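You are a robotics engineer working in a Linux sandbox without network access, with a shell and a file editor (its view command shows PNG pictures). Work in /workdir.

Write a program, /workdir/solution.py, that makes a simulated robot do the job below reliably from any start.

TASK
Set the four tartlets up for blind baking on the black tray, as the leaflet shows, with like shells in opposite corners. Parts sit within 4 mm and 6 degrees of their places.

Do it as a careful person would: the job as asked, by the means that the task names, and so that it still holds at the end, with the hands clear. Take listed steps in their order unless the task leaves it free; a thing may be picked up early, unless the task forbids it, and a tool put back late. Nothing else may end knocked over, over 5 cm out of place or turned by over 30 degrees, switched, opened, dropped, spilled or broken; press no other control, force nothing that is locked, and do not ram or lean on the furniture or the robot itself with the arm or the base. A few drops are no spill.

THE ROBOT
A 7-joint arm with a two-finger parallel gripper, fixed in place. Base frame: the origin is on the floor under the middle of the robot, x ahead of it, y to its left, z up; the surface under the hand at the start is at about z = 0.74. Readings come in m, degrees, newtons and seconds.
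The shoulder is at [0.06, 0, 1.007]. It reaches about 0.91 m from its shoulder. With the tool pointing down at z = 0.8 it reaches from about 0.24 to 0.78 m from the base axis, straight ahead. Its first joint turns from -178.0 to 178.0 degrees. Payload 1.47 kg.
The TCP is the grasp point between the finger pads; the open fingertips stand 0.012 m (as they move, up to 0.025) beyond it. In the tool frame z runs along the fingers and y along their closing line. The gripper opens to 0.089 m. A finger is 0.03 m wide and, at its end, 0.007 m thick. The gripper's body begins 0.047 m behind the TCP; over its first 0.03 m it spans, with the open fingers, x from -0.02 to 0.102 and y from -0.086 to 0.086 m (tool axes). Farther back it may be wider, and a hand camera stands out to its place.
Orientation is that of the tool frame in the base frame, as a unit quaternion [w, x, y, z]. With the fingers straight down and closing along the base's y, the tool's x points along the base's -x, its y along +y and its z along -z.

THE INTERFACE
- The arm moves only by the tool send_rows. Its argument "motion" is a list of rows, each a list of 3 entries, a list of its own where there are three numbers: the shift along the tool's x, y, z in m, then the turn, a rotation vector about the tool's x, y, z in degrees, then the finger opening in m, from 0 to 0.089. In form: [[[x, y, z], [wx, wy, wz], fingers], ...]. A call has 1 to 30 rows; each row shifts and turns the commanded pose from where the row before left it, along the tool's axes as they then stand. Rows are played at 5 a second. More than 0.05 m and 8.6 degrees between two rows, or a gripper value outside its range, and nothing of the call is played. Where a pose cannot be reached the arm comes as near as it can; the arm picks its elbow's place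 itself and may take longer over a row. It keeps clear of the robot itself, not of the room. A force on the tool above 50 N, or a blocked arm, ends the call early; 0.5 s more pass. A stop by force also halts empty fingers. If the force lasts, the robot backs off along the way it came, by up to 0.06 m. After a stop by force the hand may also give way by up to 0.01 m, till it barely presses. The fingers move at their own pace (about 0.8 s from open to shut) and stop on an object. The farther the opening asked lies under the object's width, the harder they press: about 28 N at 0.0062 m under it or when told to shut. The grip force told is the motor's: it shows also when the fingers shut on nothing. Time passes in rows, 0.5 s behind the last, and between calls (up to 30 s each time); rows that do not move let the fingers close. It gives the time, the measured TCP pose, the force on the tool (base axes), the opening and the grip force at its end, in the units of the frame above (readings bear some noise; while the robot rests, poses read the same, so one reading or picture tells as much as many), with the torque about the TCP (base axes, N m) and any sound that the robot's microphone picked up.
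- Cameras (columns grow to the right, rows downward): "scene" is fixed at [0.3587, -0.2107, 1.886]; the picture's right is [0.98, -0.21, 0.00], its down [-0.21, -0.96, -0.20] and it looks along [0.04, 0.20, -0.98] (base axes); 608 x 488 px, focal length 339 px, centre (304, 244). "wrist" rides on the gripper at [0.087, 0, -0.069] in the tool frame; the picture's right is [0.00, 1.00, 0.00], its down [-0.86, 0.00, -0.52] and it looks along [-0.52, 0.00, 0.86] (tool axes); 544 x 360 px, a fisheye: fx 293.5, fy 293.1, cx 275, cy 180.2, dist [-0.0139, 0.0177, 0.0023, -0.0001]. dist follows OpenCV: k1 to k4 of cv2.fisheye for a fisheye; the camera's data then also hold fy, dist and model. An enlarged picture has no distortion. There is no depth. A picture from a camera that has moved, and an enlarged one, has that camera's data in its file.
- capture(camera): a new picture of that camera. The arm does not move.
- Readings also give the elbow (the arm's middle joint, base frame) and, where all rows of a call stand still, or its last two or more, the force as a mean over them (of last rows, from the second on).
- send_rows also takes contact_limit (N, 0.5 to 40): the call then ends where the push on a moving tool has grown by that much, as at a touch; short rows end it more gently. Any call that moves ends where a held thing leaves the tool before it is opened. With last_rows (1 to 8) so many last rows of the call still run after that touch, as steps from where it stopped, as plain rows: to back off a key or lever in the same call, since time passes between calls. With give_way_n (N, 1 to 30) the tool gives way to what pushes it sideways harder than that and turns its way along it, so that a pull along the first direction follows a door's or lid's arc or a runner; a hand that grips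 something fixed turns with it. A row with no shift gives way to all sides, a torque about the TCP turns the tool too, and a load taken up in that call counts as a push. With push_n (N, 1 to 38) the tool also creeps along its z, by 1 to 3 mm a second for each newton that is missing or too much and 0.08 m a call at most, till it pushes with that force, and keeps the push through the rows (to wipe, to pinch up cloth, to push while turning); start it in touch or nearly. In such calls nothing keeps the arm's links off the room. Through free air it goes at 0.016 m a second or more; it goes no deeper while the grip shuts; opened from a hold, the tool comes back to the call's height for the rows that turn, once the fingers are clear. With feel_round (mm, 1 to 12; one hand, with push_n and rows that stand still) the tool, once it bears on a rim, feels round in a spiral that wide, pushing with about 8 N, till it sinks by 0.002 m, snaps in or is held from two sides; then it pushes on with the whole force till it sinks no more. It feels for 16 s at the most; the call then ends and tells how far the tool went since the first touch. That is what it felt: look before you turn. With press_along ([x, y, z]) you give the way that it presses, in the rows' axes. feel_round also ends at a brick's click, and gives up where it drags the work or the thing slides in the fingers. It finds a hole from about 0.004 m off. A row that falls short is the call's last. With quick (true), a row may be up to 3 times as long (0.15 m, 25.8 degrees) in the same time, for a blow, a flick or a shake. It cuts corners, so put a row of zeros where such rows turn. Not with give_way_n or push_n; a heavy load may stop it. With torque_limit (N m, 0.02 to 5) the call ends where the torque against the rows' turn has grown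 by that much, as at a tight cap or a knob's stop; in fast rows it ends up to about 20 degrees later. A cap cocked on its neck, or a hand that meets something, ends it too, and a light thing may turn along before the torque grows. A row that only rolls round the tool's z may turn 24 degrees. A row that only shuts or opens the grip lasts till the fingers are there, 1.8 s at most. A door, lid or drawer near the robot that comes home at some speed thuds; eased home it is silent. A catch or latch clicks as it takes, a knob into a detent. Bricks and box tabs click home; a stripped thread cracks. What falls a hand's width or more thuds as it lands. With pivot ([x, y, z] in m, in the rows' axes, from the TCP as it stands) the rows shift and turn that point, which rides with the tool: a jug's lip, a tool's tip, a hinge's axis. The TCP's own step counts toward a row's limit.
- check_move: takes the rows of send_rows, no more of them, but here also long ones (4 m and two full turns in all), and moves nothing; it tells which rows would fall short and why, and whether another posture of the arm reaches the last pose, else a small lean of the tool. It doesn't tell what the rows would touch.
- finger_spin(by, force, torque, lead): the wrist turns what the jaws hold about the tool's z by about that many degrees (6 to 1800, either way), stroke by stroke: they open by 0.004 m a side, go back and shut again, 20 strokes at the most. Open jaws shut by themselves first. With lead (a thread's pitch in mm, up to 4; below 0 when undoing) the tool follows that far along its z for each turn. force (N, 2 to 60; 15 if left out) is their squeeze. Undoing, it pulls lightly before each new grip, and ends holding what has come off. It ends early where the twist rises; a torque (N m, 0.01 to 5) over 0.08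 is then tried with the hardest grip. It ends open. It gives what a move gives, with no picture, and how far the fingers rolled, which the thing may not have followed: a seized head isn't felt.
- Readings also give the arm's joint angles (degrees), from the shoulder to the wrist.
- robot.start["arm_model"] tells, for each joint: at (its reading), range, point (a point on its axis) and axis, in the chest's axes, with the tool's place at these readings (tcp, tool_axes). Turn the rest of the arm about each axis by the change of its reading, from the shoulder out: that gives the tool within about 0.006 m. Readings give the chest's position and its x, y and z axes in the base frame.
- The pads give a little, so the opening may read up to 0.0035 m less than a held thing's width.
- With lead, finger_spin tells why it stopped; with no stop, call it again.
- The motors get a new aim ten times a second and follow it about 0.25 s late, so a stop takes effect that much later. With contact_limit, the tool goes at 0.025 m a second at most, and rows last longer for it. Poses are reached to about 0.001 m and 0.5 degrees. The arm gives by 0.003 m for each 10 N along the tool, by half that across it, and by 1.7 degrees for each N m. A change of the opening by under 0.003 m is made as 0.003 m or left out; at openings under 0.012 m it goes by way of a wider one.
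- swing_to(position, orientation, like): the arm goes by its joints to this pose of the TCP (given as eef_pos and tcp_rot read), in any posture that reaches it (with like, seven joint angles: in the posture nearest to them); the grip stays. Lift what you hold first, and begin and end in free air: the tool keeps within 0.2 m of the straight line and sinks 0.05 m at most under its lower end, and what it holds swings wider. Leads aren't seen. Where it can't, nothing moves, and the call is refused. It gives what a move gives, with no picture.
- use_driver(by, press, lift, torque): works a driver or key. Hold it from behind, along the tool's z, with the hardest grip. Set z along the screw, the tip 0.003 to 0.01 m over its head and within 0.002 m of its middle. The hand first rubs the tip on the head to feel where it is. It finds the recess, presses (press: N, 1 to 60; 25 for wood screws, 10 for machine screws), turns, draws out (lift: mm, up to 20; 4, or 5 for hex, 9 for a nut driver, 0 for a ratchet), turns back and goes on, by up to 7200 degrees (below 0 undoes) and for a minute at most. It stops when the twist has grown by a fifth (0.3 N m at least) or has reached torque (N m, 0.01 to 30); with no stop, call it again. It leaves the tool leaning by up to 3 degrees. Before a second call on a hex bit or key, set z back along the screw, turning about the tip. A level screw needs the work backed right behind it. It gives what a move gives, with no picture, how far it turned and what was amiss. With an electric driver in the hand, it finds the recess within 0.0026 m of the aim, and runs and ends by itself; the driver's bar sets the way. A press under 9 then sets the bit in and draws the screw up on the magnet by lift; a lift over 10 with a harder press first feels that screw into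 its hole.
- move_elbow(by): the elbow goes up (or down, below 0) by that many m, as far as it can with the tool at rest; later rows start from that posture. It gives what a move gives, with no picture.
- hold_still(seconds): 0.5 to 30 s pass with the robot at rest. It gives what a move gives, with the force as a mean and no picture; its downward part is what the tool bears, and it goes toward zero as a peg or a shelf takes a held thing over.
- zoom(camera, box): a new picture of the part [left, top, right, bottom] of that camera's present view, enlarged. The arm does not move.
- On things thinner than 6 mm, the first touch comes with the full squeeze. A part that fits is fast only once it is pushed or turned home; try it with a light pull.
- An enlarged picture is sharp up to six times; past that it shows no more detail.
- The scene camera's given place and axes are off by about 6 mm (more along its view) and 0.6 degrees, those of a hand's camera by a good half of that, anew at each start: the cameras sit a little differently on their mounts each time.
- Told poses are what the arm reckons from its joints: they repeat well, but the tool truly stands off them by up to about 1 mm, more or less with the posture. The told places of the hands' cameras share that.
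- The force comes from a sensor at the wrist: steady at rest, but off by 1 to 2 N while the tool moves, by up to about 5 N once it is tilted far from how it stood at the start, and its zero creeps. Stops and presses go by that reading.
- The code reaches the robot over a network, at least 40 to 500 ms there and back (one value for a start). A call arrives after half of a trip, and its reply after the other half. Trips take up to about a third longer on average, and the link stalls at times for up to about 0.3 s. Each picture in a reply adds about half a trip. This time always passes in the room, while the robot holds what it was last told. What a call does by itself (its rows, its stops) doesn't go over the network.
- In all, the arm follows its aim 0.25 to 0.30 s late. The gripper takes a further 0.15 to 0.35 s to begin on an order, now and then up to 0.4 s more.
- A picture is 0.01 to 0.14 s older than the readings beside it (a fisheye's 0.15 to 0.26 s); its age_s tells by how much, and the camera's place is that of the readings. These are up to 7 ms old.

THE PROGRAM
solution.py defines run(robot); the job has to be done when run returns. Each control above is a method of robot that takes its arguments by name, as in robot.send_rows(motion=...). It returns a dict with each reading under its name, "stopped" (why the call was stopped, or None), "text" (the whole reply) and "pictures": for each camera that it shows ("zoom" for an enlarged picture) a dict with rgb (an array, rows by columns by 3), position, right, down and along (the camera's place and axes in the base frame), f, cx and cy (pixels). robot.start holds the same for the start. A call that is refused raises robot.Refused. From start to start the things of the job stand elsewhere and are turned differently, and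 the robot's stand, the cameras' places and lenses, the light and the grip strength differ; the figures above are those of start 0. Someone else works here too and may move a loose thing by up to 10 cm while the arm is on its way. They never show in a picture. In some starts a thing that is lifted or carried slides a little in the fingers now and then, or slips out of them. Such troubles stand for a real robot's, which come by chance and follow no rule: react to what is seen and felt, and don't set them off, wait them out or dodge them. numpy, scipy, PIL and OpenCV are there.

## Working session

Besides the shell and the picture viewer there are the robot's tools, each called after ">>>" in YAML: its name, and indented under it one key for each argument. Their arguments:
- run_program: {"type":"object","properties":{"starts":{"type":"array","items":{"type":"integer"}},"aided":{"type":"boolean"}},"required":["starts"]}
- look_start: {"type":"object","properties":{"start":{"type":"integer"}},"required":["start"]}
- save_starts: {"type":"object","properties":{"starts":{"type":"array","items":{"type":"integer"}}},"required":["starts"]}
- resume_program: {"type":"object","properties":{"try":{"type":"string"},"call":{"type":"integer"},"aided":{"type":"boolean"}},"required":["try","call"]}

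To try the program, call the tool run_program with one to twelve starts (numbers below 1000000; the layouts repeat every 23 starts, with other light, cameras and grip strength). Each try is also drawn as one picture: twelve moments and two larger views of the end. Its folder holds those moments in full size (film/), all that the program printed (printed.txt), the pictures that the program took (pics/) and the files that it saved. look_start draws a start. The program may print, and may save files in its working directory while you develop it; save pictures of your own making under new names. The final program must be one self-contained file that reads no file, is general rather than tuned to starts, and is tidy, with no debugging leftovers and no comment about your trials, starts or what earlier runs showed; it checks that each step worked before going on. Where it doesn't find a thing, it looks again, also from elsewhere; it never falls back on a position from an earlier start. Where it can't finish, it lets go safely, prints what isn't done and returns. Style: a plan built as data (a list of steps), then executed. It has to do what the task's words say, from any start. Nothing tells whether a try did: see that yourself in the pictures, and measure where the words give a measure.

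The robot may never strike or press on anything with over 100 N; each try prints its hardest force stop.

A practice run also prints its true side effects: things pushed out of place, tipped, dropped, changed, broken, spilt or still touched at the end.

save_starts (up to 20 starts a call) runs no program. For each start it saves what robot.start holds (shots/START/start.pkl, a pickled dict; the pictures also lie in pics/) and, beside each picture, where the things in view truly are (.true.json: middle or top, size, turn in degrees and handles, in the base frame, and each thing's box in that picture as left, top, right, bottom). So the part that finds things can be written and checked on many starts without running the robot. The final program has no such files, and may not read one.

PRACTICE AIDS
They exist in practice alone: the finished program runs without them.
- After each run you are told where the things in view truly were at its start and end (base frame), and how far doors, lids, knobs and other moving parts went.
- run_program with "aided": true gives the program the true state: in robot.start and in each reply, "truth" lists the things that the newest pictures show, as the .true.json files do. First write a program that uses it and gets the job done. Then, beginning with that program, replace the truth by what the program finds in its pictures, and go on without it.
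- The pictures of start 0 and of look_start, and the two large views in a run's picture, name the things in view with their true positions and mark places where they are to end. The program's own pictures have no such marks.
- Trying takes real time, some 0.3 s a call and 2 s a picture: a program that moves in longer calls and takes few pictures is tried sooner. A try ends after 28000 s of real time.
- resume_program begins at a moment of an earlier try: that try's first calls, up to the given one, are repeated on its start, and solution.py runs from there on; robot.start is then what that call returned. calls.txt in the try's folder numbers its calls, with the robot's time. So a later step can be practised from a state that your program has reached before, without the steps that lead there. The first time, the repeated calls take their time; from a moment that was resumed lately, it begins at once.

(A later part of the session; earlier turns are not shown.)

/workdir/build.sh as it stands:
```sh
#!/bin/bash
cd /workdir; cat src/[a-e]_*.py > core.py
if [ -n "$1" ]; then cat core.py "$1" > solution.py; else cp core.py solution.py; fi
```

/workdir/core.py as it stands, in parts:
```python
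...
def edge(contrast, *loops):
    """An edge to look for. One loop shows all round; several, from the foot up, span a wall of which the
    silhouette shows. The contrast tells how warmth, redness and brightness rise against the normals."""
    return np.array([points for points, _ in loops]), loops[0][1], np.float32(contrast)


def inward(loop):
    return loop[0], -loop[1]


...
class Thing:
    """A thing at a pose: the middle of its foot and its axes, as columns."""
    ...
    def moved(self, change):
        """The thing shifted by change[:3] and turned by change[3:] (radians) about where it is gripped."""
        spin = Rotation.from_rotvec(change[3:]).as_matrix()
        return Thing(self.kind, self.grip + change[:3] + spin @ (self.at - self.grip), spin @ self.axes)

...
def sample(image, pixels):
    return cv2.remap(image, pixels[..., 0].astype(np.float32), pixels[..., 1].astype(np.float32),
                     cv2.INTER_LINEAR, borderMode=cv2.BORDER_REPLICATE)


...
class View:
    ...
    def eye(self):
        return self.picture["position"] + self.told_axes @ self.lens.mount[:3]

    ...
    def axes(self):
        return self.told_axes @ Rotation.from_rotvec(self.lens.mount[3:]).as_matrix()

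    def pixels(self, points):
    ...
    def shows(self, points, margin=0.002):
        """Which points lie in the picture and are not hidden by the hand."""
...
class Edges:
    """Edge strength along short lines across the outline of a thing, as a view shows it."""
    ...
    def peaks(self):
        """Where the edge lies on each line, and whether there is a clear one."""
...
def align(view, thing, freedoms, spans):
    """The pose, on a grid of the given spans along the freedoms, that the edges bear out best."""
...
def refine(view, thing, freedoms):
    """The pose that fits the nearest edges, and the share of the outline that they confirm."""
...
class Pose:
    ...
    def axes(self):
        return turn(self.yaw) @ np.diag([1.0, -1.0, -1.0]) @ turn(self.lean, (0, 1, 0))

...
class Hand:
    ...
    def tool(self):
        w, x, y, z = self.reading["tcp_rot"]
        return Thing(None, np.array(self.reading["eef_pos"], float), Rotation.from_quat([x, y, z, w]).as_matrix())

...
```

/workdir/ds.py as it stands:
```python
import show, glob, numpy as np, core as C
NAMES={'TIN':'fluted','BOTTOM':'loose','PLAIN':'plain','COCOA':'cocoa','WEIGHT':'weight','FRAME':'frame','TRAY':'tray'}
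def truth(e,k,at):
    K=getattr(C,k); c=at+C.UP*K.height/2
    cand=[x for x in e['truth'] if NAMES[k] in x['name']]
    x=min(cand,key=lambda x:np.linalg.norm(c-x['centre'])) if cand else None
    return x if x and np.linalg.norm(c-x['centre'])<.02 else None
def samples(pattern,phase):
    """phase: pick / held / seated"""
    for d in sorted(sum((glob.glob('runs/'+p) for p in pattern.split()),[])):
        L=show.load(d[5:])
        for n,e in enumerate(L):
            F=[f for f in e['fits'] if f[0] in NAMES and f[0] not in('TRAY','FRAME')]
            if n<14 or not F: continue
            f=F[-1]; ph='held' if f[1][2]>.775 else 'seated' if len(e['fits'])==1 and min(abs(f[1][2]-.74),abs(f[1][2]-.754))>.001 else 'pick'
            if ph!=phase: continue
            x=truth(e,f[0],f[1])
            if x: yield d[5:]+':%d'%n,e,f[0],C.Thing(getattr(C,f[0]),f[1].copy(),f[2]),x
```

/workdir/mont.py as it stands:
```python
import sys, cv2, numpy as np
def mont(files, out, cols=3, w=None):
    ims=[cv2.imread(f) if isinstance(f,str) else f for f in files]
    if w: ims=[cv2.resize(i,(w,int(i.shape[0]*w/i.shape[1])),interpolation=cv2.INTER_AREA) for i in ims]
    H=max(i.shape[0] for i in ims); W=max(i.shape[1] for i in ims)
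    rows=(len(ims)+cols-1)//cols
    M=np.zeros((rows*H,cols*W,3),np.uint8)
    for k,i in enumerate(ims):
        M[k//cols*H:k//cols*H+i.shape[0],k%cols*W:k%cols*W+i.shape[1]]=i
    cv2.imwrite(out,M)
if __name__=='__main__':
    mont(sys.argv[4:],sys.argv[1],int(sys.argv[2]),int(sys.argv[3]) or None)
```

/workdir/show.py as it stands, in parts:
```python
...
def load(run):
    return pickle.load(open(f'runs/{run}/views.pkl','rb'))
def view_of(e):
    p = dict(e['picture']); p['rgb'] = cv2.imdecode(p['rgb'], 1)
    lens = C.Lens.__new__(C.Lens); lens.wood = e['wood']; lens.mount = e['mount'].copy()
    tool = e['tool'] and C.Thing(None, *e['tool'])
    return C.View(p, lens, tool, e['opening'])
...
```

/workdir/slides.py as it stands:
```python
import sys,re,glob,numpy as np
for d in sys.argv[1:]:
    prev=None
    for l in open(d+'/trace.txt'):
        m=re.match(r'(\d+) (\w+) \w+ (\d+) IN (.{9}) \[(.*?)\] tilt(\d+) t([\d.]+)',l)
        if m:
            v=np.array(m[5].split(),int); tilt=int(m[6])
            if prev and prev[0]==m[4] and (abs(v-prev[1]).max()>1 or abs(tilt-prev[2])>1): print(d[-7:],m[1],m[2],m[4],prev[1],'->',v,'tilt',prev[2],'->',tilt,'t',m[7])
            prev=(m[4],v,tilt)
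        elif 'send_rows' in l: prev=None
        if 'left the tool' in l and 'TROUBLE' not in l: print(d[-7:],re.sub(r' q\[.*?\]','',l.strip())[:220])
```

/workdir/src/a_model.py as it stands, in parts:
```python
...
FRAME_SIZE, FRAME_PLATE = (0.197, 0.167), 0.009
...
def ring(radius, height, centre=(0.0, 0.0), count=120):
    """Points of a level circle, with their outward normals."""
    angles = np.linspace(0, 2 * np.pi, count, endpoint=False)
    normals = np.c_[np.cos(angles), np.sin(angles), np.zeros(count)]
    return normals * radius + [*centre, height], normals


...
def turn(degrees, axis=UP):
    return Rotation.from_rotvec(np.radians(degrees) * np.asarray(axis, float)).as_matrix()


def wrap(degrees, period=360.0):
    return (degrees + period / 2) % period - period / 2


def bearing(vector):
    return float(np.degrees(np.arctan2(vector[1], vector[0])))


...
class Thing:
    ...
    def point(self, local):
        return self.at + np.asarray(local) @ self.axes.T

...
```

```bash
cd /workdir && ./build.sh && python slides.py runs/009* runs/010* | head -40; cat > t3.py <<'EOF'
import ds, show, core as C, numpy as np
# flute phase against true yaw
for kinds in (('TIN',),('PLAIN',),('COCOA',)):
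    out=[]
    for name,e,k,t,x in ds.samples('009* 010_start5[1-6]','pick'):
        if k not in kinds: continue
        v=show.view_of(e); E=C.Edges(v,t,0.0016); off,clear=E.peaks()
        top=E.points[:,2]>.017; r=np.hypot(*E.points[:,:2].T); outer=r>.024
        th=np.arctan2(E.points[:,1],E.points[:,0]); w=clear&top&outer
        z=np.sum((off[w]-off[w].mean())/E.scale*np.exp(20j*th[w]))/w.sum()*2
        ph=np.degrees(np.angle(z))/20
        out.append((C.wrap(ph-x['yaw'],18),abs(z)*1000,w.sum()))
    o=np.array(out); print(kinds,len(o)); print(np.round(o[:,0],1)); print(np.round(o[:,1],2))
EOF
python t3.py
```

```text
start26 51 move fluted ti [ 1 -1 24] -> [-1 -2 23] tilt 0 -> 1 t 105.9
start26 246 feel plain tar [ 1 -2 60] -> [ 1 -2 39] tilt 0 -> 0 t 486.8
start47 40 feel tin frame [ 0  0 23] -> [ 0 -1 23] tilt 0 -> 3 t 81.3
start47 42 feel tin frame [ 0 -1 23] -> [ 0  0 23] tilt 3 -> 0 t 84.5
start47 44 feel tin frame [ 0 -1 23] -> [ 0 -1 23] tilt 1 -> 3 t 88.0
start47 50 feel tin frame [ 1  0 23] -> [ 0  0 22] tilt 4 -> 2 t 98.6
start47 54 feel tin frame [ 0  0 22] -> [-1  0 22] tilt 2 -> 0 t 105.3
start47 235 feel cocoa tar [-1 -1 60] -> [ 0 -1 40] tilt 0 -> 0 t 446.9
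start48 40 feel tin frame [-1  0 23] -> [ 0  0 23] tilt 0 -> 3 t 78.6
start48 46 feel tin frame [ 0  0 23] -> [-1  0 23] tilt 3 -> 0 t 89.0
start48 217 feel cocoa tar [ 0  0 59] -> [ 0  0 41] tilt 0 -> 0 t 390.6
start48 250 move send_rows 20  t448.6 p[0.693, 0.2322, 0.8453] F[0.2, -0.6, 0.1] T[0.08, 0.03, 0.0] o0.0112 g0.1 stopped in row 5: the held thing left the tool; the commanded pose is now the measured one
start50 40 feel tin frame [-2  0 23] -> [-1  0 23] tilt 0 -> 3 t 81.8
start50 44 feel tin frame [-1  1 24] -> [-1  0 23] tilt 2 -> 0 t 88.6
start51 40 feel tin frame [-1  1 23] -> [ 0  2 24] tilt 0 -> 3 t 78.4
start51 42 feel tin frame [-1  1 24] -> [-1  2 24] tilt 3 -> 1 t 81.1
start51 44 feel tin frame [ 0  2 24] -> [ 0  1 24] tilt 1 -> 3 t 84.4
start51 146 move loose bot [ 1  0 19] -> [ 1  2 19] tilt 1 -> 1 t 256.9
start51 221 feel cocoa tar [ 1  0 59] -> [ 1  0 40] tilt 0 -> 0 t 387.6
start53 40 feel tin frame [ 0  0 23] -> [ 0  0 23] tilt 0 -> 3 t 82.8
start53 42 feel tin frame [ 0  0 23] -> [ 0  0 23] tilt 2 -> 0 t 86.1
start53 44 feel tin frame [ 0  0 23] -> [ 0  0 23] tilt 1 -> 3 t 89.9
start53 46 feel tin frame [ 0  0 23] -> [-1  0 27] tilt 3 -> 3 t 93.2
start53 202 move plain tar [-1  1 27] -> [-1 -1 27] tilt 0 -> 0 t 378.4
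start54 37 move tin frame [ 0 -1 23] -> [ 0  0 30] tilt 0 -> 2 t 72.6
start54 40 feel tin frame [-1  0 30] -> [-1  0 30] tilt 2 -> 0 t 77.0
start54 146 move cocoa tar [-1  0 25] -> [-2  1 26] tilt 0 -> 5 t 267.8
start54 206 move pie weigh [ 0  0 28] -> [ 0  0 30] tilt 0 -> 0 t 371.3
start54 243 feel plain tar [-1 -2 59] -> [-1 -1 39] tilt 0 -> 0 t 439.6
start55 40 feel tin frame [ 0  0 22] -> [ 1  0 22] tilt 0 -> 3 t 87.6
start55 55 move tin frame [ 0 -1 22] -> [-1 -1 22] tilt 2 -> 4 t 115.2
start55 66 move fluted ti [ 1  0 23] -> [-1  0 23] tilt 0 -> 0 t 135.2
start55 105 feel fluted ti [ 0  0 24] -> [-1  1 24] tilt 0 -> 5 t 216.2
start55 152 move loose bot [-1  0 20] -> [-1  0 20] tilt 1 -> 7 t 307.6
start57 232 feel cocoa tar [ 0 -1 60] -> [-1 -1 41] tilt 0 -> 0 t 420.4
('TIN',) 34
[ 0.6  0.2 -1.5 -0.6  0.6  1.9  0.  -6.1  0.8  0.8 -0.7 -8.6 -2.1  0.7
 -1.2 -1.7 -7.9  1.5  8.9  9.  -8.7  8.6  0.5  0.5 -0.4  3.6  0.5 -0.
  1.8  0.2  1.   0.7 -0.8 -2.1]
[0.08 0.17 0.12 0.19 0.27 0.04 0.28 0.01 0.33 0.32 0.23 0.21 0.06 0.24
 0.13 0.06 0.17 0.23 0.4  0.39 0.41 0.35 0.27 0.23 0.26 0.07 0.13 0.2
 0.14 0.19 0.15 0.22 0.1  0.11]
('PLAIN',) 14
[-8.4 -8.8 -8.6 -8.3 -8.8 -8.8 -8.9 -7.9 -8.7 -7.9 -8.3 -7.8 -8.1 -8.6]
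[0.3  0.29 0.27 0.29 0.28 0.32 0.28 0.28 0.28 0.31 0.32 0.31 0.3  0.31]
('COCOA',) 15
[-9.  -8.7  8.8 -8.9  8.9  8.9 -8.9 -8.9  8.3  8.8 -8.9 -8.8  8.8  9.
  8.5]
[0.27 0.28 0.27 0.27 0.3  0.26 0.28 0.39 0.28 0.27 0.26 0.29 0.24 0.27
 0.29]
```

```bash
cd /workdir && cat > t4.py <<'EOF'
import ds, show, core as C, numpy as np, cv2
from mont import mont
files=[]
S=[s for s in ds.samples('009* 010_start5[1-6]','pick') if s[2]=='TIN']
for i in (0,7,11,19,20,30):
    name,e,k,t,x=S[i]; v=show.view_of(e); img=np.ascontiguousarray(v.picture['rgb'][...,::-1])
    th=np.radians(x['yaw']+18*np.arange(20)); P=t.at+np.c_[.0305*np.cos(th),.0305*np.sin(th),np.full(20,.018)]
    for p in v.pixels(P): cv2.circle(img,(int(p[0]),int(p[1])),2,(0,0,255),-1)
    c=v.pixels(t.at+[0,0,.01]).astype(int); h=int(.042*v.picture['f']/np.linalg.norm(t.at-v.eye))
    img=img[max(c[1]-h,0):c[1]+h,max(c[0]-h,0):c[0]+h]; cv2.imwrite(f'/tmp/f{i}.png',cv2.resize(img,(400,400))); files.append(f'/tmp/f{i}.png')
mont(files,'/tmp/m.png',3,400)
EOF
python t4.py
```

```text
(no output)
```

View /tmp/m.png

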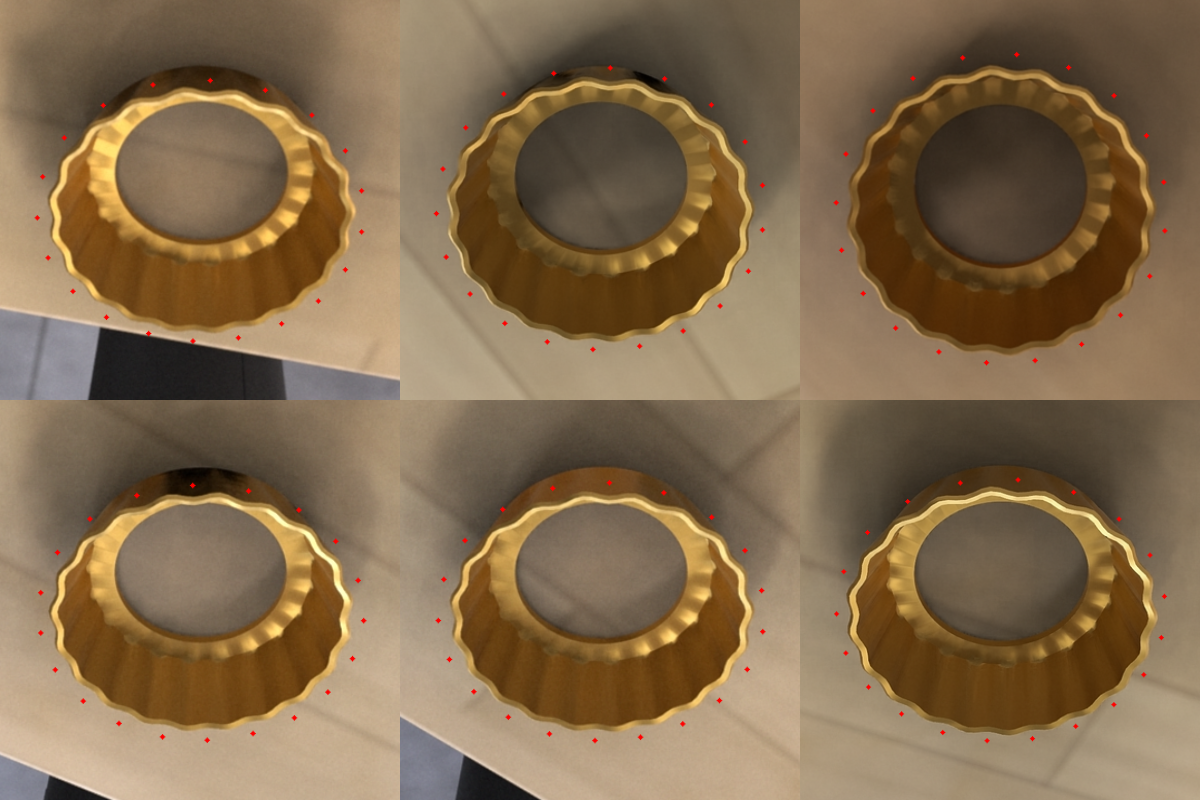

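```bash
cd /workdir && cat > t3.py <<'EOF'
import ds, show, core as C, numpy as np
from scipy.ndimage import uniform_filter1d
def flute_yaw(view, thing):
    kind=thing.kind
    rings=np.array([C.ring(kind.radius+step, kind.height, count=12*C.FLUTES)[0] for step in np.arange(-0.003,0.001,0.0002)])
    points=thing.at+rings
    light=C.sample(view.tones, view.pixels(points))[...,2]
    even=uniform_filter1d(light,12,axis=1,mode='wrap')
    bulge=-np.sum((light-even)*np.gradient(even,axis=0),axis=0)*view.shows(points).all(axis=0)
    z=bulge@np.exp(2j*np.pi*np.arange(len(bulge))/12)
    return np.degrees(np.angle(-z))/C.FLUTES
for kinds in (('TIN',),('PLAIN',),('COCOA',)):
    out=[]
    for name,e,k,t,x in ds.samples('009* 010_start5[1-6]','pick'):
        if k not in kinds: continue
        out.append(C.wrap(flute_yaw(show.view_of(e),t)-x['yaw'],18))
    print(kinds,len(out)); print(np.round(out,1))
EOF
python t3.py
```

```text
('TIN',) 34
[-0.3 -0.6  0.1 -0.6 -0.  -0.5  0.1 -0.   0.3  0.5  0.3 -0.1  0.2  0.3
  0.2 -0.4  0.2 -0.1 -0.4 -0.   0.1 -0.4  0.2 -0.3 -0.1 -0.   0.1 -0.5
 -0.   0.3 -0.3  0.1 -0.3  0.1]
('PLAIN',) 14
[-0.2 -0.4  0.1  0.1 -0.1 -0.6 -0.2  0.4 -0.4  0.4  0.3  0.4  0.4 -0.2]
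('COCOA',) 15
[-0.1  0.1 -0.3  0.2 -0.2 -0.1 -0.2  0.2 -0.6 -0.2 -0.2 -0.2 -0.2 -0.3
 -0.4]
```

```bash
cd /workdir && cat > t5.py <<'EOF'
import ds, show, core as C, numpy as np, pickle
rng=np.random.default_rng(0)
# yaw change on gripping
import glob
for d in ('010_start47','010_start51'):
    L=show.load(d); prev={}
    for n,e in enumerate(L):
        F=[f for f in e['fits'] if f[0] in('TIN','PLAIN','COCOA')]
        if n<14 or not F: continue
        f=F[-1]; x=ds.truth(e,f[0],f[1])
        if not x: continue
        hy=C.bearing(e['tool'][1][:,1])+90
        ph='held' if f[1][2]>.775 else 'pick' if abs(f[1][2]-.74)<.001 else 'seat'
        print(d[-2:],f[0][:3],ph,round(C.wrap(x['yaw']-hy,18)),end=' | ' if ph!='seat' else '\n')
EOF
python t5.py 2>&1 | cut -c1-150 | head -40
```

```text
47 TIN pick 7 | 47 TIN held 6 | 47 TIN seat 6
47 TIN pick 6 | 47 TIN held 5 | 47 TIN seat 6
47 TIN pick -4 | 47 TIN held -5 | 47 TIN seat -5
47 TIN pick -4 | 47 TIN held -5 | 47 TIN seat -5
47 TIN seat 6
47 TIN seat 6
47 TIN seat -5
47 TIN seat -5
47 COC pick -5 | 47 COC held -6 | 47 COC seat -6
47 PLA pick -2 | 47 PLA held -3 | 47 PLA seat -2
47 COC pick 9 | 47 COC held 9 | 47 COC seat 9
47 PLA pick 0 | 47 PLA held 0 | 47 PLA seat 1
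47 TIN seat 9
47 TIN seat 5
47 TIN seat -5
47 TIN seat -5
51 TIN pick -5 | 51 TIN held -5 | 51 TIN seat -5
51 TIN pick 8 | 51 TIN held 8 | 51 TIN seat 8
51 TIN pick -7 | 51 TIN held -7 | 51 TIN seat -7
51 TIN pick -5 | 51 TIN pick -4 | 51 TIN held -4 | 51 TIN seat -4
51 TIN seat -2
51 TIN seat 8
51 TIN seat -7
51 TIN seat -4
51 COC pick 1 | 51 COC held 1 | 51 COC seat 2
51 PLA pick 5 | 51 PLA held 4 | 51 PLA seat 7
51 COC pick -9 | 51 COC held -8 | 51 COC seat 8
51 PLA pick -7 | 51 PLA held -8 | 51 PLA seat -7
51 TIN seat 0
51 TIN seat 8
51 TIN seat -7
51 TIN seat -3
```

```bash
cd /workdir && cat > t6.py <<'EOF'
import ds, show, core as C, numpy as np, pickle, sys, collections
from dataclasses import replace
from core import edge, ring, inward
rng=np.random.default_rng(0)
def shell(K,contrast): return replace(K,edges=(edge(contrast, ring(0.021, 0.0), ring(0.0252, 0.0178)), edge((0, 0, 2), inward(ring(0.0226, 0.018)))))
S=list(ds.samples('009* 010_start5[1-7] 010_start4*','held'))
V=[show.view_of(s[1]) for s in S]
def run(label,F,spans,sim):
    res=collections.defaultdict(list)
    for (name,e,k,t,x),v in zip(S,V):
        if x['tilt']>1: continue
        true=C.Thing(t.kind,np.array(x['centre'])-C.UP*t.kind.height/2)
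        X,Y,Z=v.tool.axes.T; Z=-C.UP; X=np.cross(Y,Z)
        fr={'x':np.r_[X,0,0,0],'y':np.r_[Y,0,0,0],'z':np.r_[Z,0,0,0],'p':np.r_[0,0,0,Y]}
        g=true.moved(-fr['z']*rng.uniform(0,.007)*sim+fr['p']*rng.uniform(-.1,.1)*sim+np.r_[rng.normal(0,.0005,2),0,0,0,0])
        M=np.array([fr[c] for c in F])
        f,q=C.refine(v,C.align(v,g,M,spans),M)
        d=(f.at-true.at)*1000
        res[k].append((d@X,d@Y,d[2],f.tilt,q))
    print(label)
    for k,r in res.items():
        r=np.array(r); print('  ',k,len(r),'mean',np.round(r.mean(0),2),'sd',np.round(r.std(0),2),'max',np.round(abs(r[:,:4]).max(0),1),'minq %.2f'%r[:,4].min())
run('zp sim','zp',(.008,.13),1)
run('z nosim','z',(.008,),0)
run('xzp sim','xzp',(.003,.008,.13),1)
EOF
time python t6.py
```

```text
zp sim
   TIN 44 mean [ 1.74 -0.02  1.52  5.28  0.71] sd [0.86 0.48 1.41 1.8  0.09] max [3.5 1.3 4.7 9.5] minq 0.51
   BOTTOM 43 mean [-0.02 -0.06  0.56  2.11  0.7 ] sd [0.5  0.53 2.55 4.09 0.19] max [ 1.2  1.2 11.  18.2] minq 0.24
   COCOA 19 mean [-0.03 -0.16 -0.3   0.7   0.65] sd [0.57 0.48 1.29 0.6  0.06] max [1.  0.8 2.9 2.3] minq 0.46
   PLAIN 20 mean [0.23 0.   0.54 1.04 0.63] sd [0.84 0.56 1.16 1.6  0.08] max [2.7 1.2 4.3 7.8] minq 0.45
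   WEIGHT 20 mean [-2.04  0.17  4.86  5.04  0.5 ] sd [2.35 0.51 3.89 2.89 0.1 ] max [ 7.2  1.  16.3 14.9] minq 0.36
z nosim
   TIN 44 mean [-0.02  0.05 -0.76  0.    0.61] sd [0.56 0.49 1.   0.   0.13] max [1.3 1.2 2.6 0. ] minq 0.42
   BOTTOM 43 mean [0.03 0.01 0.19 0.   0.71] sd [0.4  0.51 0.86 0.   0.17] max [0.9 1.3 2.  0. ] minq 0.24
   COCOA 19 mean [-0.02  0.17 -0.14  0.    0.62] sd [0.55 0.4  1.17 0.   0.06] max [1.2 0.7 3.7 0. ] minq 0.47
   PLAIN 20 mean [-0.09  0.04  0.15  0.    0.61] sd [0.51 0.42 0.82 0.   0.1 ] max [1.1 1.  1.7 0. ] minq 0.38
   WEIGHT 20 mean [-0.2   0.17  4.74  0.    0.42] sd [0.48 0.5  3.71 0.   0.07] max [ 1.1  1.2 10.7  0. ] minq 0.27
xzp sim
   TIN 44 mean [-2.24 -0.21 -2.85  2.77  0.77] sd [2.28 0.48 2.37 1.47 0.08] max [5.5 1.1 5.9 5.9] minq 0.57
   BOTTOM 43 mean [ 1.18 -0.07  1.3   3.37  0.76] sd [3.19 0.5  4.11 4.14 0.16] max [ 8.9  1.3 10.6 17.7] minq 0.29
   COCOA 19 mean [ 0.52 -0.11  0.14  0.88  0.65] sd [1.   0.37 1.16 0.39 0.06] max [3.2 0.9 2.7 1.7] minq 0.51
   PLAIN 20 mean [0.1  0.   0.29 1.33 0.68] sd [3.38 0.47 3.09 0.98 0.08] max [9.2 0.8 8.7 4.1] minq 0.53
   WEIGHT 20 mean [-3.27  0.05  4.84  7.74  0.59] sd [4.06 0.47 6.22 4.47 0.05] max [14.6  0.9 15.7 15.3] minq 0.45
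real	0m7.744s
user	0m8.944s
sys	0m0.552s
```

```bash
cd /workdir && cat > t7.py <<'EOF'
import ds, show, core as C, numpy as np, glob, time
def perches(frame):
    yield frame
    for axis,sign in C.product((0,1),(1,-1)):
        rise=C.TRAY_HEIGHT-C.TRAY_FLOOR
        yield frame.moved(np.r_[C.UP*rise/2, sign*rise/C.FRAME_SIZE[1-axis]*frame.axes[:,axis]])
    yield frame.moved(np.r_[C.UP*.014,0,0,0])
for d in sorted(glob.glob('runs/01[01]*')):
    L=show.load(d[5:])
    for n,e in enumerate(L):
        F=[f for f in e['fits'] if f[0]=='FRAME']
        if not F or e['opening']<.05 or F[0][1][2]<.7405 or F[0][1][2]>.76: continue
        x=[x for x in e['truth'] if 'frame' in x['name']][0]; tr=[x for x in e['truth'] if 'tray' in x['name']]
        v=show.view_of(e); g=C.Thing(C.FRAME,np.array([*(tr[0] if tr else x)['centre'][:2],.744]),C.turn(x['yaw']))
        t0=time.time(); R=[C.refine(v,C.align(v,p,C.LEVEL_MOVES,(.005,.005,.04)),np.eye(6)) for p in perches(g)]
        f,q=max(R,key=lambda r:r[1])
        print(d[-11:],n,'true',x['centre'][2],x['tilt'],'fit',np.round((f.point(C.UP*.02)-x['centre'])*1000,1),'tilt %.1f'%f.tilt,np.round([r[1] for r in R],2),'%.1fs'%(time.time()-t0))
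EOF
python t7.py
```

```text
010_start47 14 true 0.764 0 fit [-0.4  0.8  0.4] tilt 0.2 [0.71 0.39 0.44 0.48 0.45 0.29] 0.2s
010_start48 14 true 0.764 0 fit [0.2 0.5 0.9] tilt 0.2 [0.69 0.43 0.43 0.46 0.47 0.28] 0.2s
010_start50 14 true 0.764 0 fit [0.8 0.6 0.2] tilt 0.3 [0.74 0.42 0.5  0.54 0.5  0.27] 0.2s
010_start51 14 true 0.764 0 fit [-0.9  1.2  0.5] tilt 0.3 [0.64 0.41 0.51 0.49 0.53 0.27] 0.2s
010_start52 14 true 0.764 0 fit [0.2 0.2 1.2] tilt 0.2 [0.67 0.67 0.67 0.67 0.67 0.28] 0.2s
010_start53 14 true 0.768 3 fit [ 1.1  1.2 -1.6] tilt 1.5 [0.66 0.64 0.58 0.62 0.42 0.31] 0.1s
010_start54 14 true 0.764 0 fit [ 0.3 -0.5  0.4] tilt 0.5 [0.74 0.55 0.58 0.58 0.56 0.23] 0.2s
010_start55 14 true 0.771 4 fit [ 0.6 -0.6  0.6] tilt 3.4 [0.66 0.74 0.6  0.7  0.74 0.74] 0.1s
010_start56 14 true 0.764 0 fit [ 0.5 -1.5  0.1] tilt 0.6 [0.85 0.54 0.46 0.52 0.82 0.43] 0.2s
010_start57 14 true 0.764 0 fit [-0.7  0.1  0.5] tilt 0.7 [0.74 0.73 0.4  0.43 0.38 0.3 ] 0.2s
```

```bash
cd /workdir && for r in 010_start47 010_start53 010_start55 010_start56; do echo $r; awk '/STEP frame/,/STEP tin/' runs/$r/trace.txt | grep -E "touch|feel|FRAME|frame 6" | sed -E 's/ q\[.*\]//; s/send_rows//; s/stopped in row.*/STOP/' | cut -c1-170 | tail -n +3 | head -14; done; cat exp2.py | head -60
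```

```text
010_start47
40 feel  13 IN tin frame [ 0 -1 23] tilt3 t81.3 p[0.574, 0.0813, 0.7912] F[0.0, 0.1, -1.7] T[-0.01, 0.0, 0.01] o0.0216 g21.7 STOP
   # touch True [ 0.4731 -0.2436  3.4384]
42 feel  9 IN tin frame [ 0  0 23] tilt0 t84.5 p[0.5732, 0.0802, 0.7949] F[0.1, 0.0, -1.7] T[-0.02, 0.04, 0.0] o0.0216 g22.0 STOP
   # touch True [-0.3285  0.0564  7.1384]
44 feel  9 IN tin frame [ 0 -1 23] tilt3 t88.0 p[0.5744, 0.0823, 0.7911] F[-0.4, -0.8, -1.7] T[0.01, -0.03, -0.03] o0.0216 g21.7 STOP
   # touch True [ 0.8746 -0.6436  3.3384]
46 feel  9 IN tin frame [ 0  0 23] tilt3 t91.6 p[0.5725, 0.0817, 0.7907] F[-0.1, 0.0, -1.8] T[0.01, -0.01, 0.0] o0.0216 g22.4 STOP
   # touch True [0.3731 0.158  2.9384]
48 feel  9 IN tin frame [ 0 -1 23] tilt3 t95.3 p[0.5746, 0.0815, 0.7908] F[0.3, -0.2, -1.9] T[0.03, 0.05, -0.01] o0.0216 g21.7 STOP
   # touch True [-0.3269 -0.0451  3.0384]
50 feel  9 IN tin frame [ 0  0 22] tilt2 t98.6 p[0.5722, 0.0808, 0.7934] F[-0.1, 0.2, -2.3] T[0.05, 0.0, -0.04] o0.0216 g21.7 STOP
   # touch True [0.0715 0.658  5.6384]
52 feel  9 IN tin frame [ 0  0 23] tilt2 t101.5 p[0.5753, 0.0795, 0.7979] F[0.2, 0.1, -2.2] T[-0.02, 0.03, 0.0] o0.0216 g21.8 STOP
   # touch True [ 0.3715 -0.6451 10.1384]
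010_start53
40 feel  14 IN tin frame [ 0  0 23] tilt3 t82.8 p[0.4227, 0.4645, 0.7912] F[-0.1, 0.0, -1.6] T[0.06, 0.05, -0.04] o0.0217 g24.3 STOP
   # touch True [0.4722 0.4482 2.4809]
42 feel  9 IN tin frame [ 0  0 23] tilt0 t86.1 p[0.4233, 0.4633, 0.7949] F[-0.7, 0.6, -1.6] T[-0.01, 0.0, -0.05] o0.0217 g24.2 STOP
   # touch True [-0.0619  0.0692  6.1809]
44 feel  9 IN tin frame [ 0  0 23] tilt3 t89.9 p[0.4213, 0.4645, 0.7908] F[-0.1, 0.0, -1.7] T[0.01, 0.01, 0.01] o0.0217 g24.2 STOP
   # touch True [ 0.2062 -0.3728  2.0809]
46 feel  9 IN tin frame [-1  0 27] tilt3 t93.2 p[0.4218, 0.4635, 0.7947] F[-0.3, 0.2, -1.8] T[-0.02, -0.01, -0.02] o0.0217 g24.6 STOP
   # touch True [0.3931 0.5822 5.9809]
48 feel  9 IN tin frame [-1  0 27] tilt3 t96.5 p[0.4232, 0.465, 0.7948] F[0.0, 0.3, -2.1] T[-0.04, 0.0, 0.0] o0.0217 g24.8 STOP
   # touch True [ 0.1512 -0.1858  6.0809]
50 feel  9 IN tin frame [-1 -1 27] tilt3 t99.9 p[0.4226, 0.4619, 0.7945] F[-0.6, 0.4, -1.7] T[0.0, 0.04, -0.05] o0.0217 g24.7 STOP
   # touch True [ 0.0591 -0.1968  5.7809]
52 feel  9 IN tin frame [-1  0 27] tilt3 t103.2 p[0.4243, 0.4645, 0.7947] F[-0.7, 0.6, -1.8] T[-0.01, 0.0, -0.06] o0.0217 g25.0 STOP
   # touch True [0.1172 0.1352 5.9809]
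010_start55
40 feel  13 IN tin frame [ 1  0 22] tilt3 t87.6 p[0.4345, 0.4147, 0.7902] F[0.2, 0.3, -2.1] T[-0.07, 0.03, -0.01] o0.0215 g22.7 STOP
   # touch True [0.1491 0.6003 3.6529]
42 feel  9 IN tin frame [ 1  0 22] tilt3 t91.3 p[0.4356, 0.4137, 0.7902] F[-0.7, 0.3, -2.0] T[-0.05, -0.1, -0.01] o0.0215 g23.4 STOP
   # touch True [0.2403 0.5711 3.6529]
44 feel  9 IN tin frame [ 0  0 22] tilt3 t95.1 p[0.4338, 0.415, 0.7902] F[-0.1, -0.5, -2.1] T[-0.02, -0.08, 0.07] o0.0215 g22.9 STOP
   # touch True [ 0.4579 -0.0704  3.6529]
46 feel  9 IN tin frame [ 1  0 22] tilt3 t98.9 p[0.4333, 0.4139, 0.7904] F[0.3, 0.1, -2.1] T[-0.03, 0.04, -0.01] o0.0215 g23.5 STOP
   # touch True [-0.0801  0.8091  3.8529]
48 feel  9 IN tin frame [ 1  0 22] tilt3 t102.6 p[0.4354, 0.4145, 0.7902] F[-0.2, 0.1, -1.9] T[-0.02, -0.03, -0.01] o0.0215 g22.8 STOP
   # touch True [ 0.0784 -0.6084  3.6529]
50 feel  9 IN tin frame [ 0  0 22] tilt3 t106.4 p[0.4345, 0.4128, 0.7899] F[-0.2, 0.6, -2.2] T[-0.1, -0.03, -0.01] o0.0215 g23.5 STOP
   # touch True [0.1111 0.6799 3.3529]
52 feel  9 IN tin frame [ 1  0 22] tilt3 t110.1 p[0.4364, 0.4136, 0.7902] F[0.1, 0.1, -1.8] T[-0.01, 0.04, 0.02] o0.0215 g22.7 STOP
   # touch True [ 0.0696 -0.5377  3.6529]
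010_start56
40 feel  14 IN tin frame [ 1 -1 23] tilt0 t79.8 p[0.329, 0.5274, 0.7872] F[0.2, 0.1, -1.9] T[0.0, 0.04, 0.01] o0.0216 g19.7 STOP
   # touch True [2.000e-04 2.793e-01 1.050e-01]
   # fit 14 frame 6 [0.3304 0.5264 0.7441] yaw 43.6 tilt 0.6 q 0.84

def run(robot):
    job = Job(robot); job.survey(); job.calibrate(); hand = job.hand
    true = lambda name: [x for x in robot.truth if x['name'] == name][0]
    frame = next(t for t in job.loose if t.kind is FRAME)
    grasp, yaw = job.choose_grasp(frame, job.place_of(Step(FRAME)))
    K = replace(TRAY, edges=(edge((-0.5, 0, -1), rectangle((0.2048, 0.1748), 0.0175)),)); fits = []
    for dyaw, lean, ahead, high in ((0, 31, 0, .19), (0, 18, .04, .18), (0, 31, 0, .15), (70, 25, 0.02, .18), (-70, 25, 0.02, .18)):
        pose = Pose(job.tray.at + UP * high + ahead * turn(yaw + dyaw)[:, 0], yaw + dyaw, lean)
        pose = pose.shifted(-pose.axes @ [0.087, 0, -0.069])
        try: job.travel(pose, WIDE)
        except Trouble as t: print(t); continue
        view = hand.look(); t = Thing(K, job.tray.at, job.tray.axes)
        t, q = _refine(view, align(view, t, LEVEL_MOVES, (.008, .008, .05)), LEVEL_MOVES); fits.append(t)
    job.pick(frame, grasp); out = ''
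    for n, aside in enumerate(((3, 0), (-3, 0), (0, 3), (0, -3), (2.5, 2.5), (-2.5, -2.5))):
        job.travel(job.carrying(job.tray.at + UP * 0.04, yaw))
        view = hand.look()
        f, q = refine(view, fit_level(view, job.carried, 0.004)[0], np.eye(6)); job.hold(f)
        if n == 0:
            herr = (f.point(UP * .02) - true('tin frame')['centre']) * [1, 1, 0]
            print('tray errs', [((t.at - true('baking tray')['centre'] - herr) @ turn(yaw) * 1000)[:2].round(1).tolist() for t in fits], [round(wrap(t.yaw - fits[0].yaw), 2) for t in fits])
        T = true('baking tray'); tray = Thing(TRAY, np.array([*T['centre'][:2], TABLE]) + herr, fits[0].axes if n == 0 else turn(fits[0].yaw + round(wrap(T['yaw'] - fits[0].yaw, 180))))
        goal = job.carrying(tray.point([aside[0] / 1000, aside[1] / 1000, TRAY_FLOOR]), hand.pose.yaw + wrap(tray.yaw - f.yaw, 180))
        hand.move(goal.shifted(UP * 0.022), pace=0.02)
        hand.feel(goal.shifted(UP * -0.001), 4, 0.0025); a = (hand.tool.at - goal.at)[2] * 1000
        hand.send([[[0, 0, 0], [0, 0, 0], hand.asked]], push_n=6, feel_round=4)
        out += f"\n{aside} {a:.1f} -> {((hand.tool.at - goal.at) @ tray.axes * 1000).round(1)} tilt {true('tin frame')['tilt']} tray {(np.subtract(true('baking tray')['centre'], T['centre']) * 1000)[:2].round()} {str(hand.reading['stopped'])[:150]}"
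        note(hand.reading['text'])
    print(out)
```

```bash
cd /workdir
cat > t8.py <<'EOF'
import ds, show, core as C, numpy as np, collections
res=collections.defaultdict(list)
for name,e,k,t,x in ds.samples('009* 010_start5[12467] 010_start4*','seated'):
    v=show.view_of(e); f=e['fits'][-1]; ray=v.eye-t.at
    res[k].append((f[4],*((t.at-x['centre'])[:2]*1000),np.degrees(np.arccos(ray[2]/np.linalg.norm(ray))),np.linalg.norm(ray)))
for k,r in res.items():
    r=np.array(r); print(k,len(r),'q',np.round(np.percentile(r[:,0],[0,10,50,100]),2),'err max',np.round(abs(r[:,1:3]).max(0),1),'angle',np.round(r[:,3].mean()),r[:,4].mean().round(3))
res=collections.defaultdict(list)
for name,e,k,t,x in ds.samples('009* 010*','pick'): res[k].append(e['fits'][-1][4])
for k,r in res.items(): print('pick',k,len(r),np.round(np.percentile(r,[0,10,50,100]),2))
import glob,re
Q=collections.defaultdict(list)
for d in glob.glob('runs/009*')+glob.glob('runs/010_start5[12467]')+glob.glob('runs/010_start4*'):
    for e in show.load(d[5:])[14:]:
        if len(e['fits'])==2 and e['fits'][0][0] in('HOLE','TIN'): Q[e['fits'][0][0],e['fits'][1][0]].append(e['fits'][0][4])
for k,r in Q.items(): print('socket',k,len(r),np.round(np.percentile(r,[0,10,50,100]),2))
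EOF
python t8.py; python show.py 010_start56 4 300 16 17 28 29 40 41 52 53
```

```text
TIN 36 q [0.7  0.72 0.78 0.89] err max [1.6 2.2] angle 22.0 0.172
BOTTOM 36 q [0.58 0.82 0.92 1.  ] err max [1.5 2.4] angle 25.0 0.16
COCOA 18 q [0.61 0.63 0.66 0.7 ] err max [1.3 2.1] angle 23.0 0.172
PLAIN 18 q [0.81 0.82 0.84 0.88] err max [1.1 2. ] angle 23.0 0.172
WEIGHT 18 q [0.71 0.82 0.93 1.  ] err max [1.1 2.1] angle 22.0 0.178
pick TIN 49 [0.66 0.74 0.78 0.88]
pick BOTTOM 44 [1. 1. 1. 1.]
pick COCOA 22 [0.66 0.69 0.78 0.88]
pick PLAIN 20 [0.82 0.84 0.9  0.94]
pick WEIGHT 21 [0.83 0.84 0.85 0.93]
socket ('HOLE', 'TIN') 36 [0.88 0.99 1.   1.  ]
socket ('TIN', 'BOTTOM') 36 [0.57 0.59 0.65 0.72]
socket ('TIN', 'COCOA') 18 [0.88 0.89 0.92 1.  ]
socket ('TIN', 'PLAIN') 18 [0.89 0.9  0.93 0.98]
socket ('TIN', 'WEIGHT') 36 [0.77 0.8  0.87 0.93]
```

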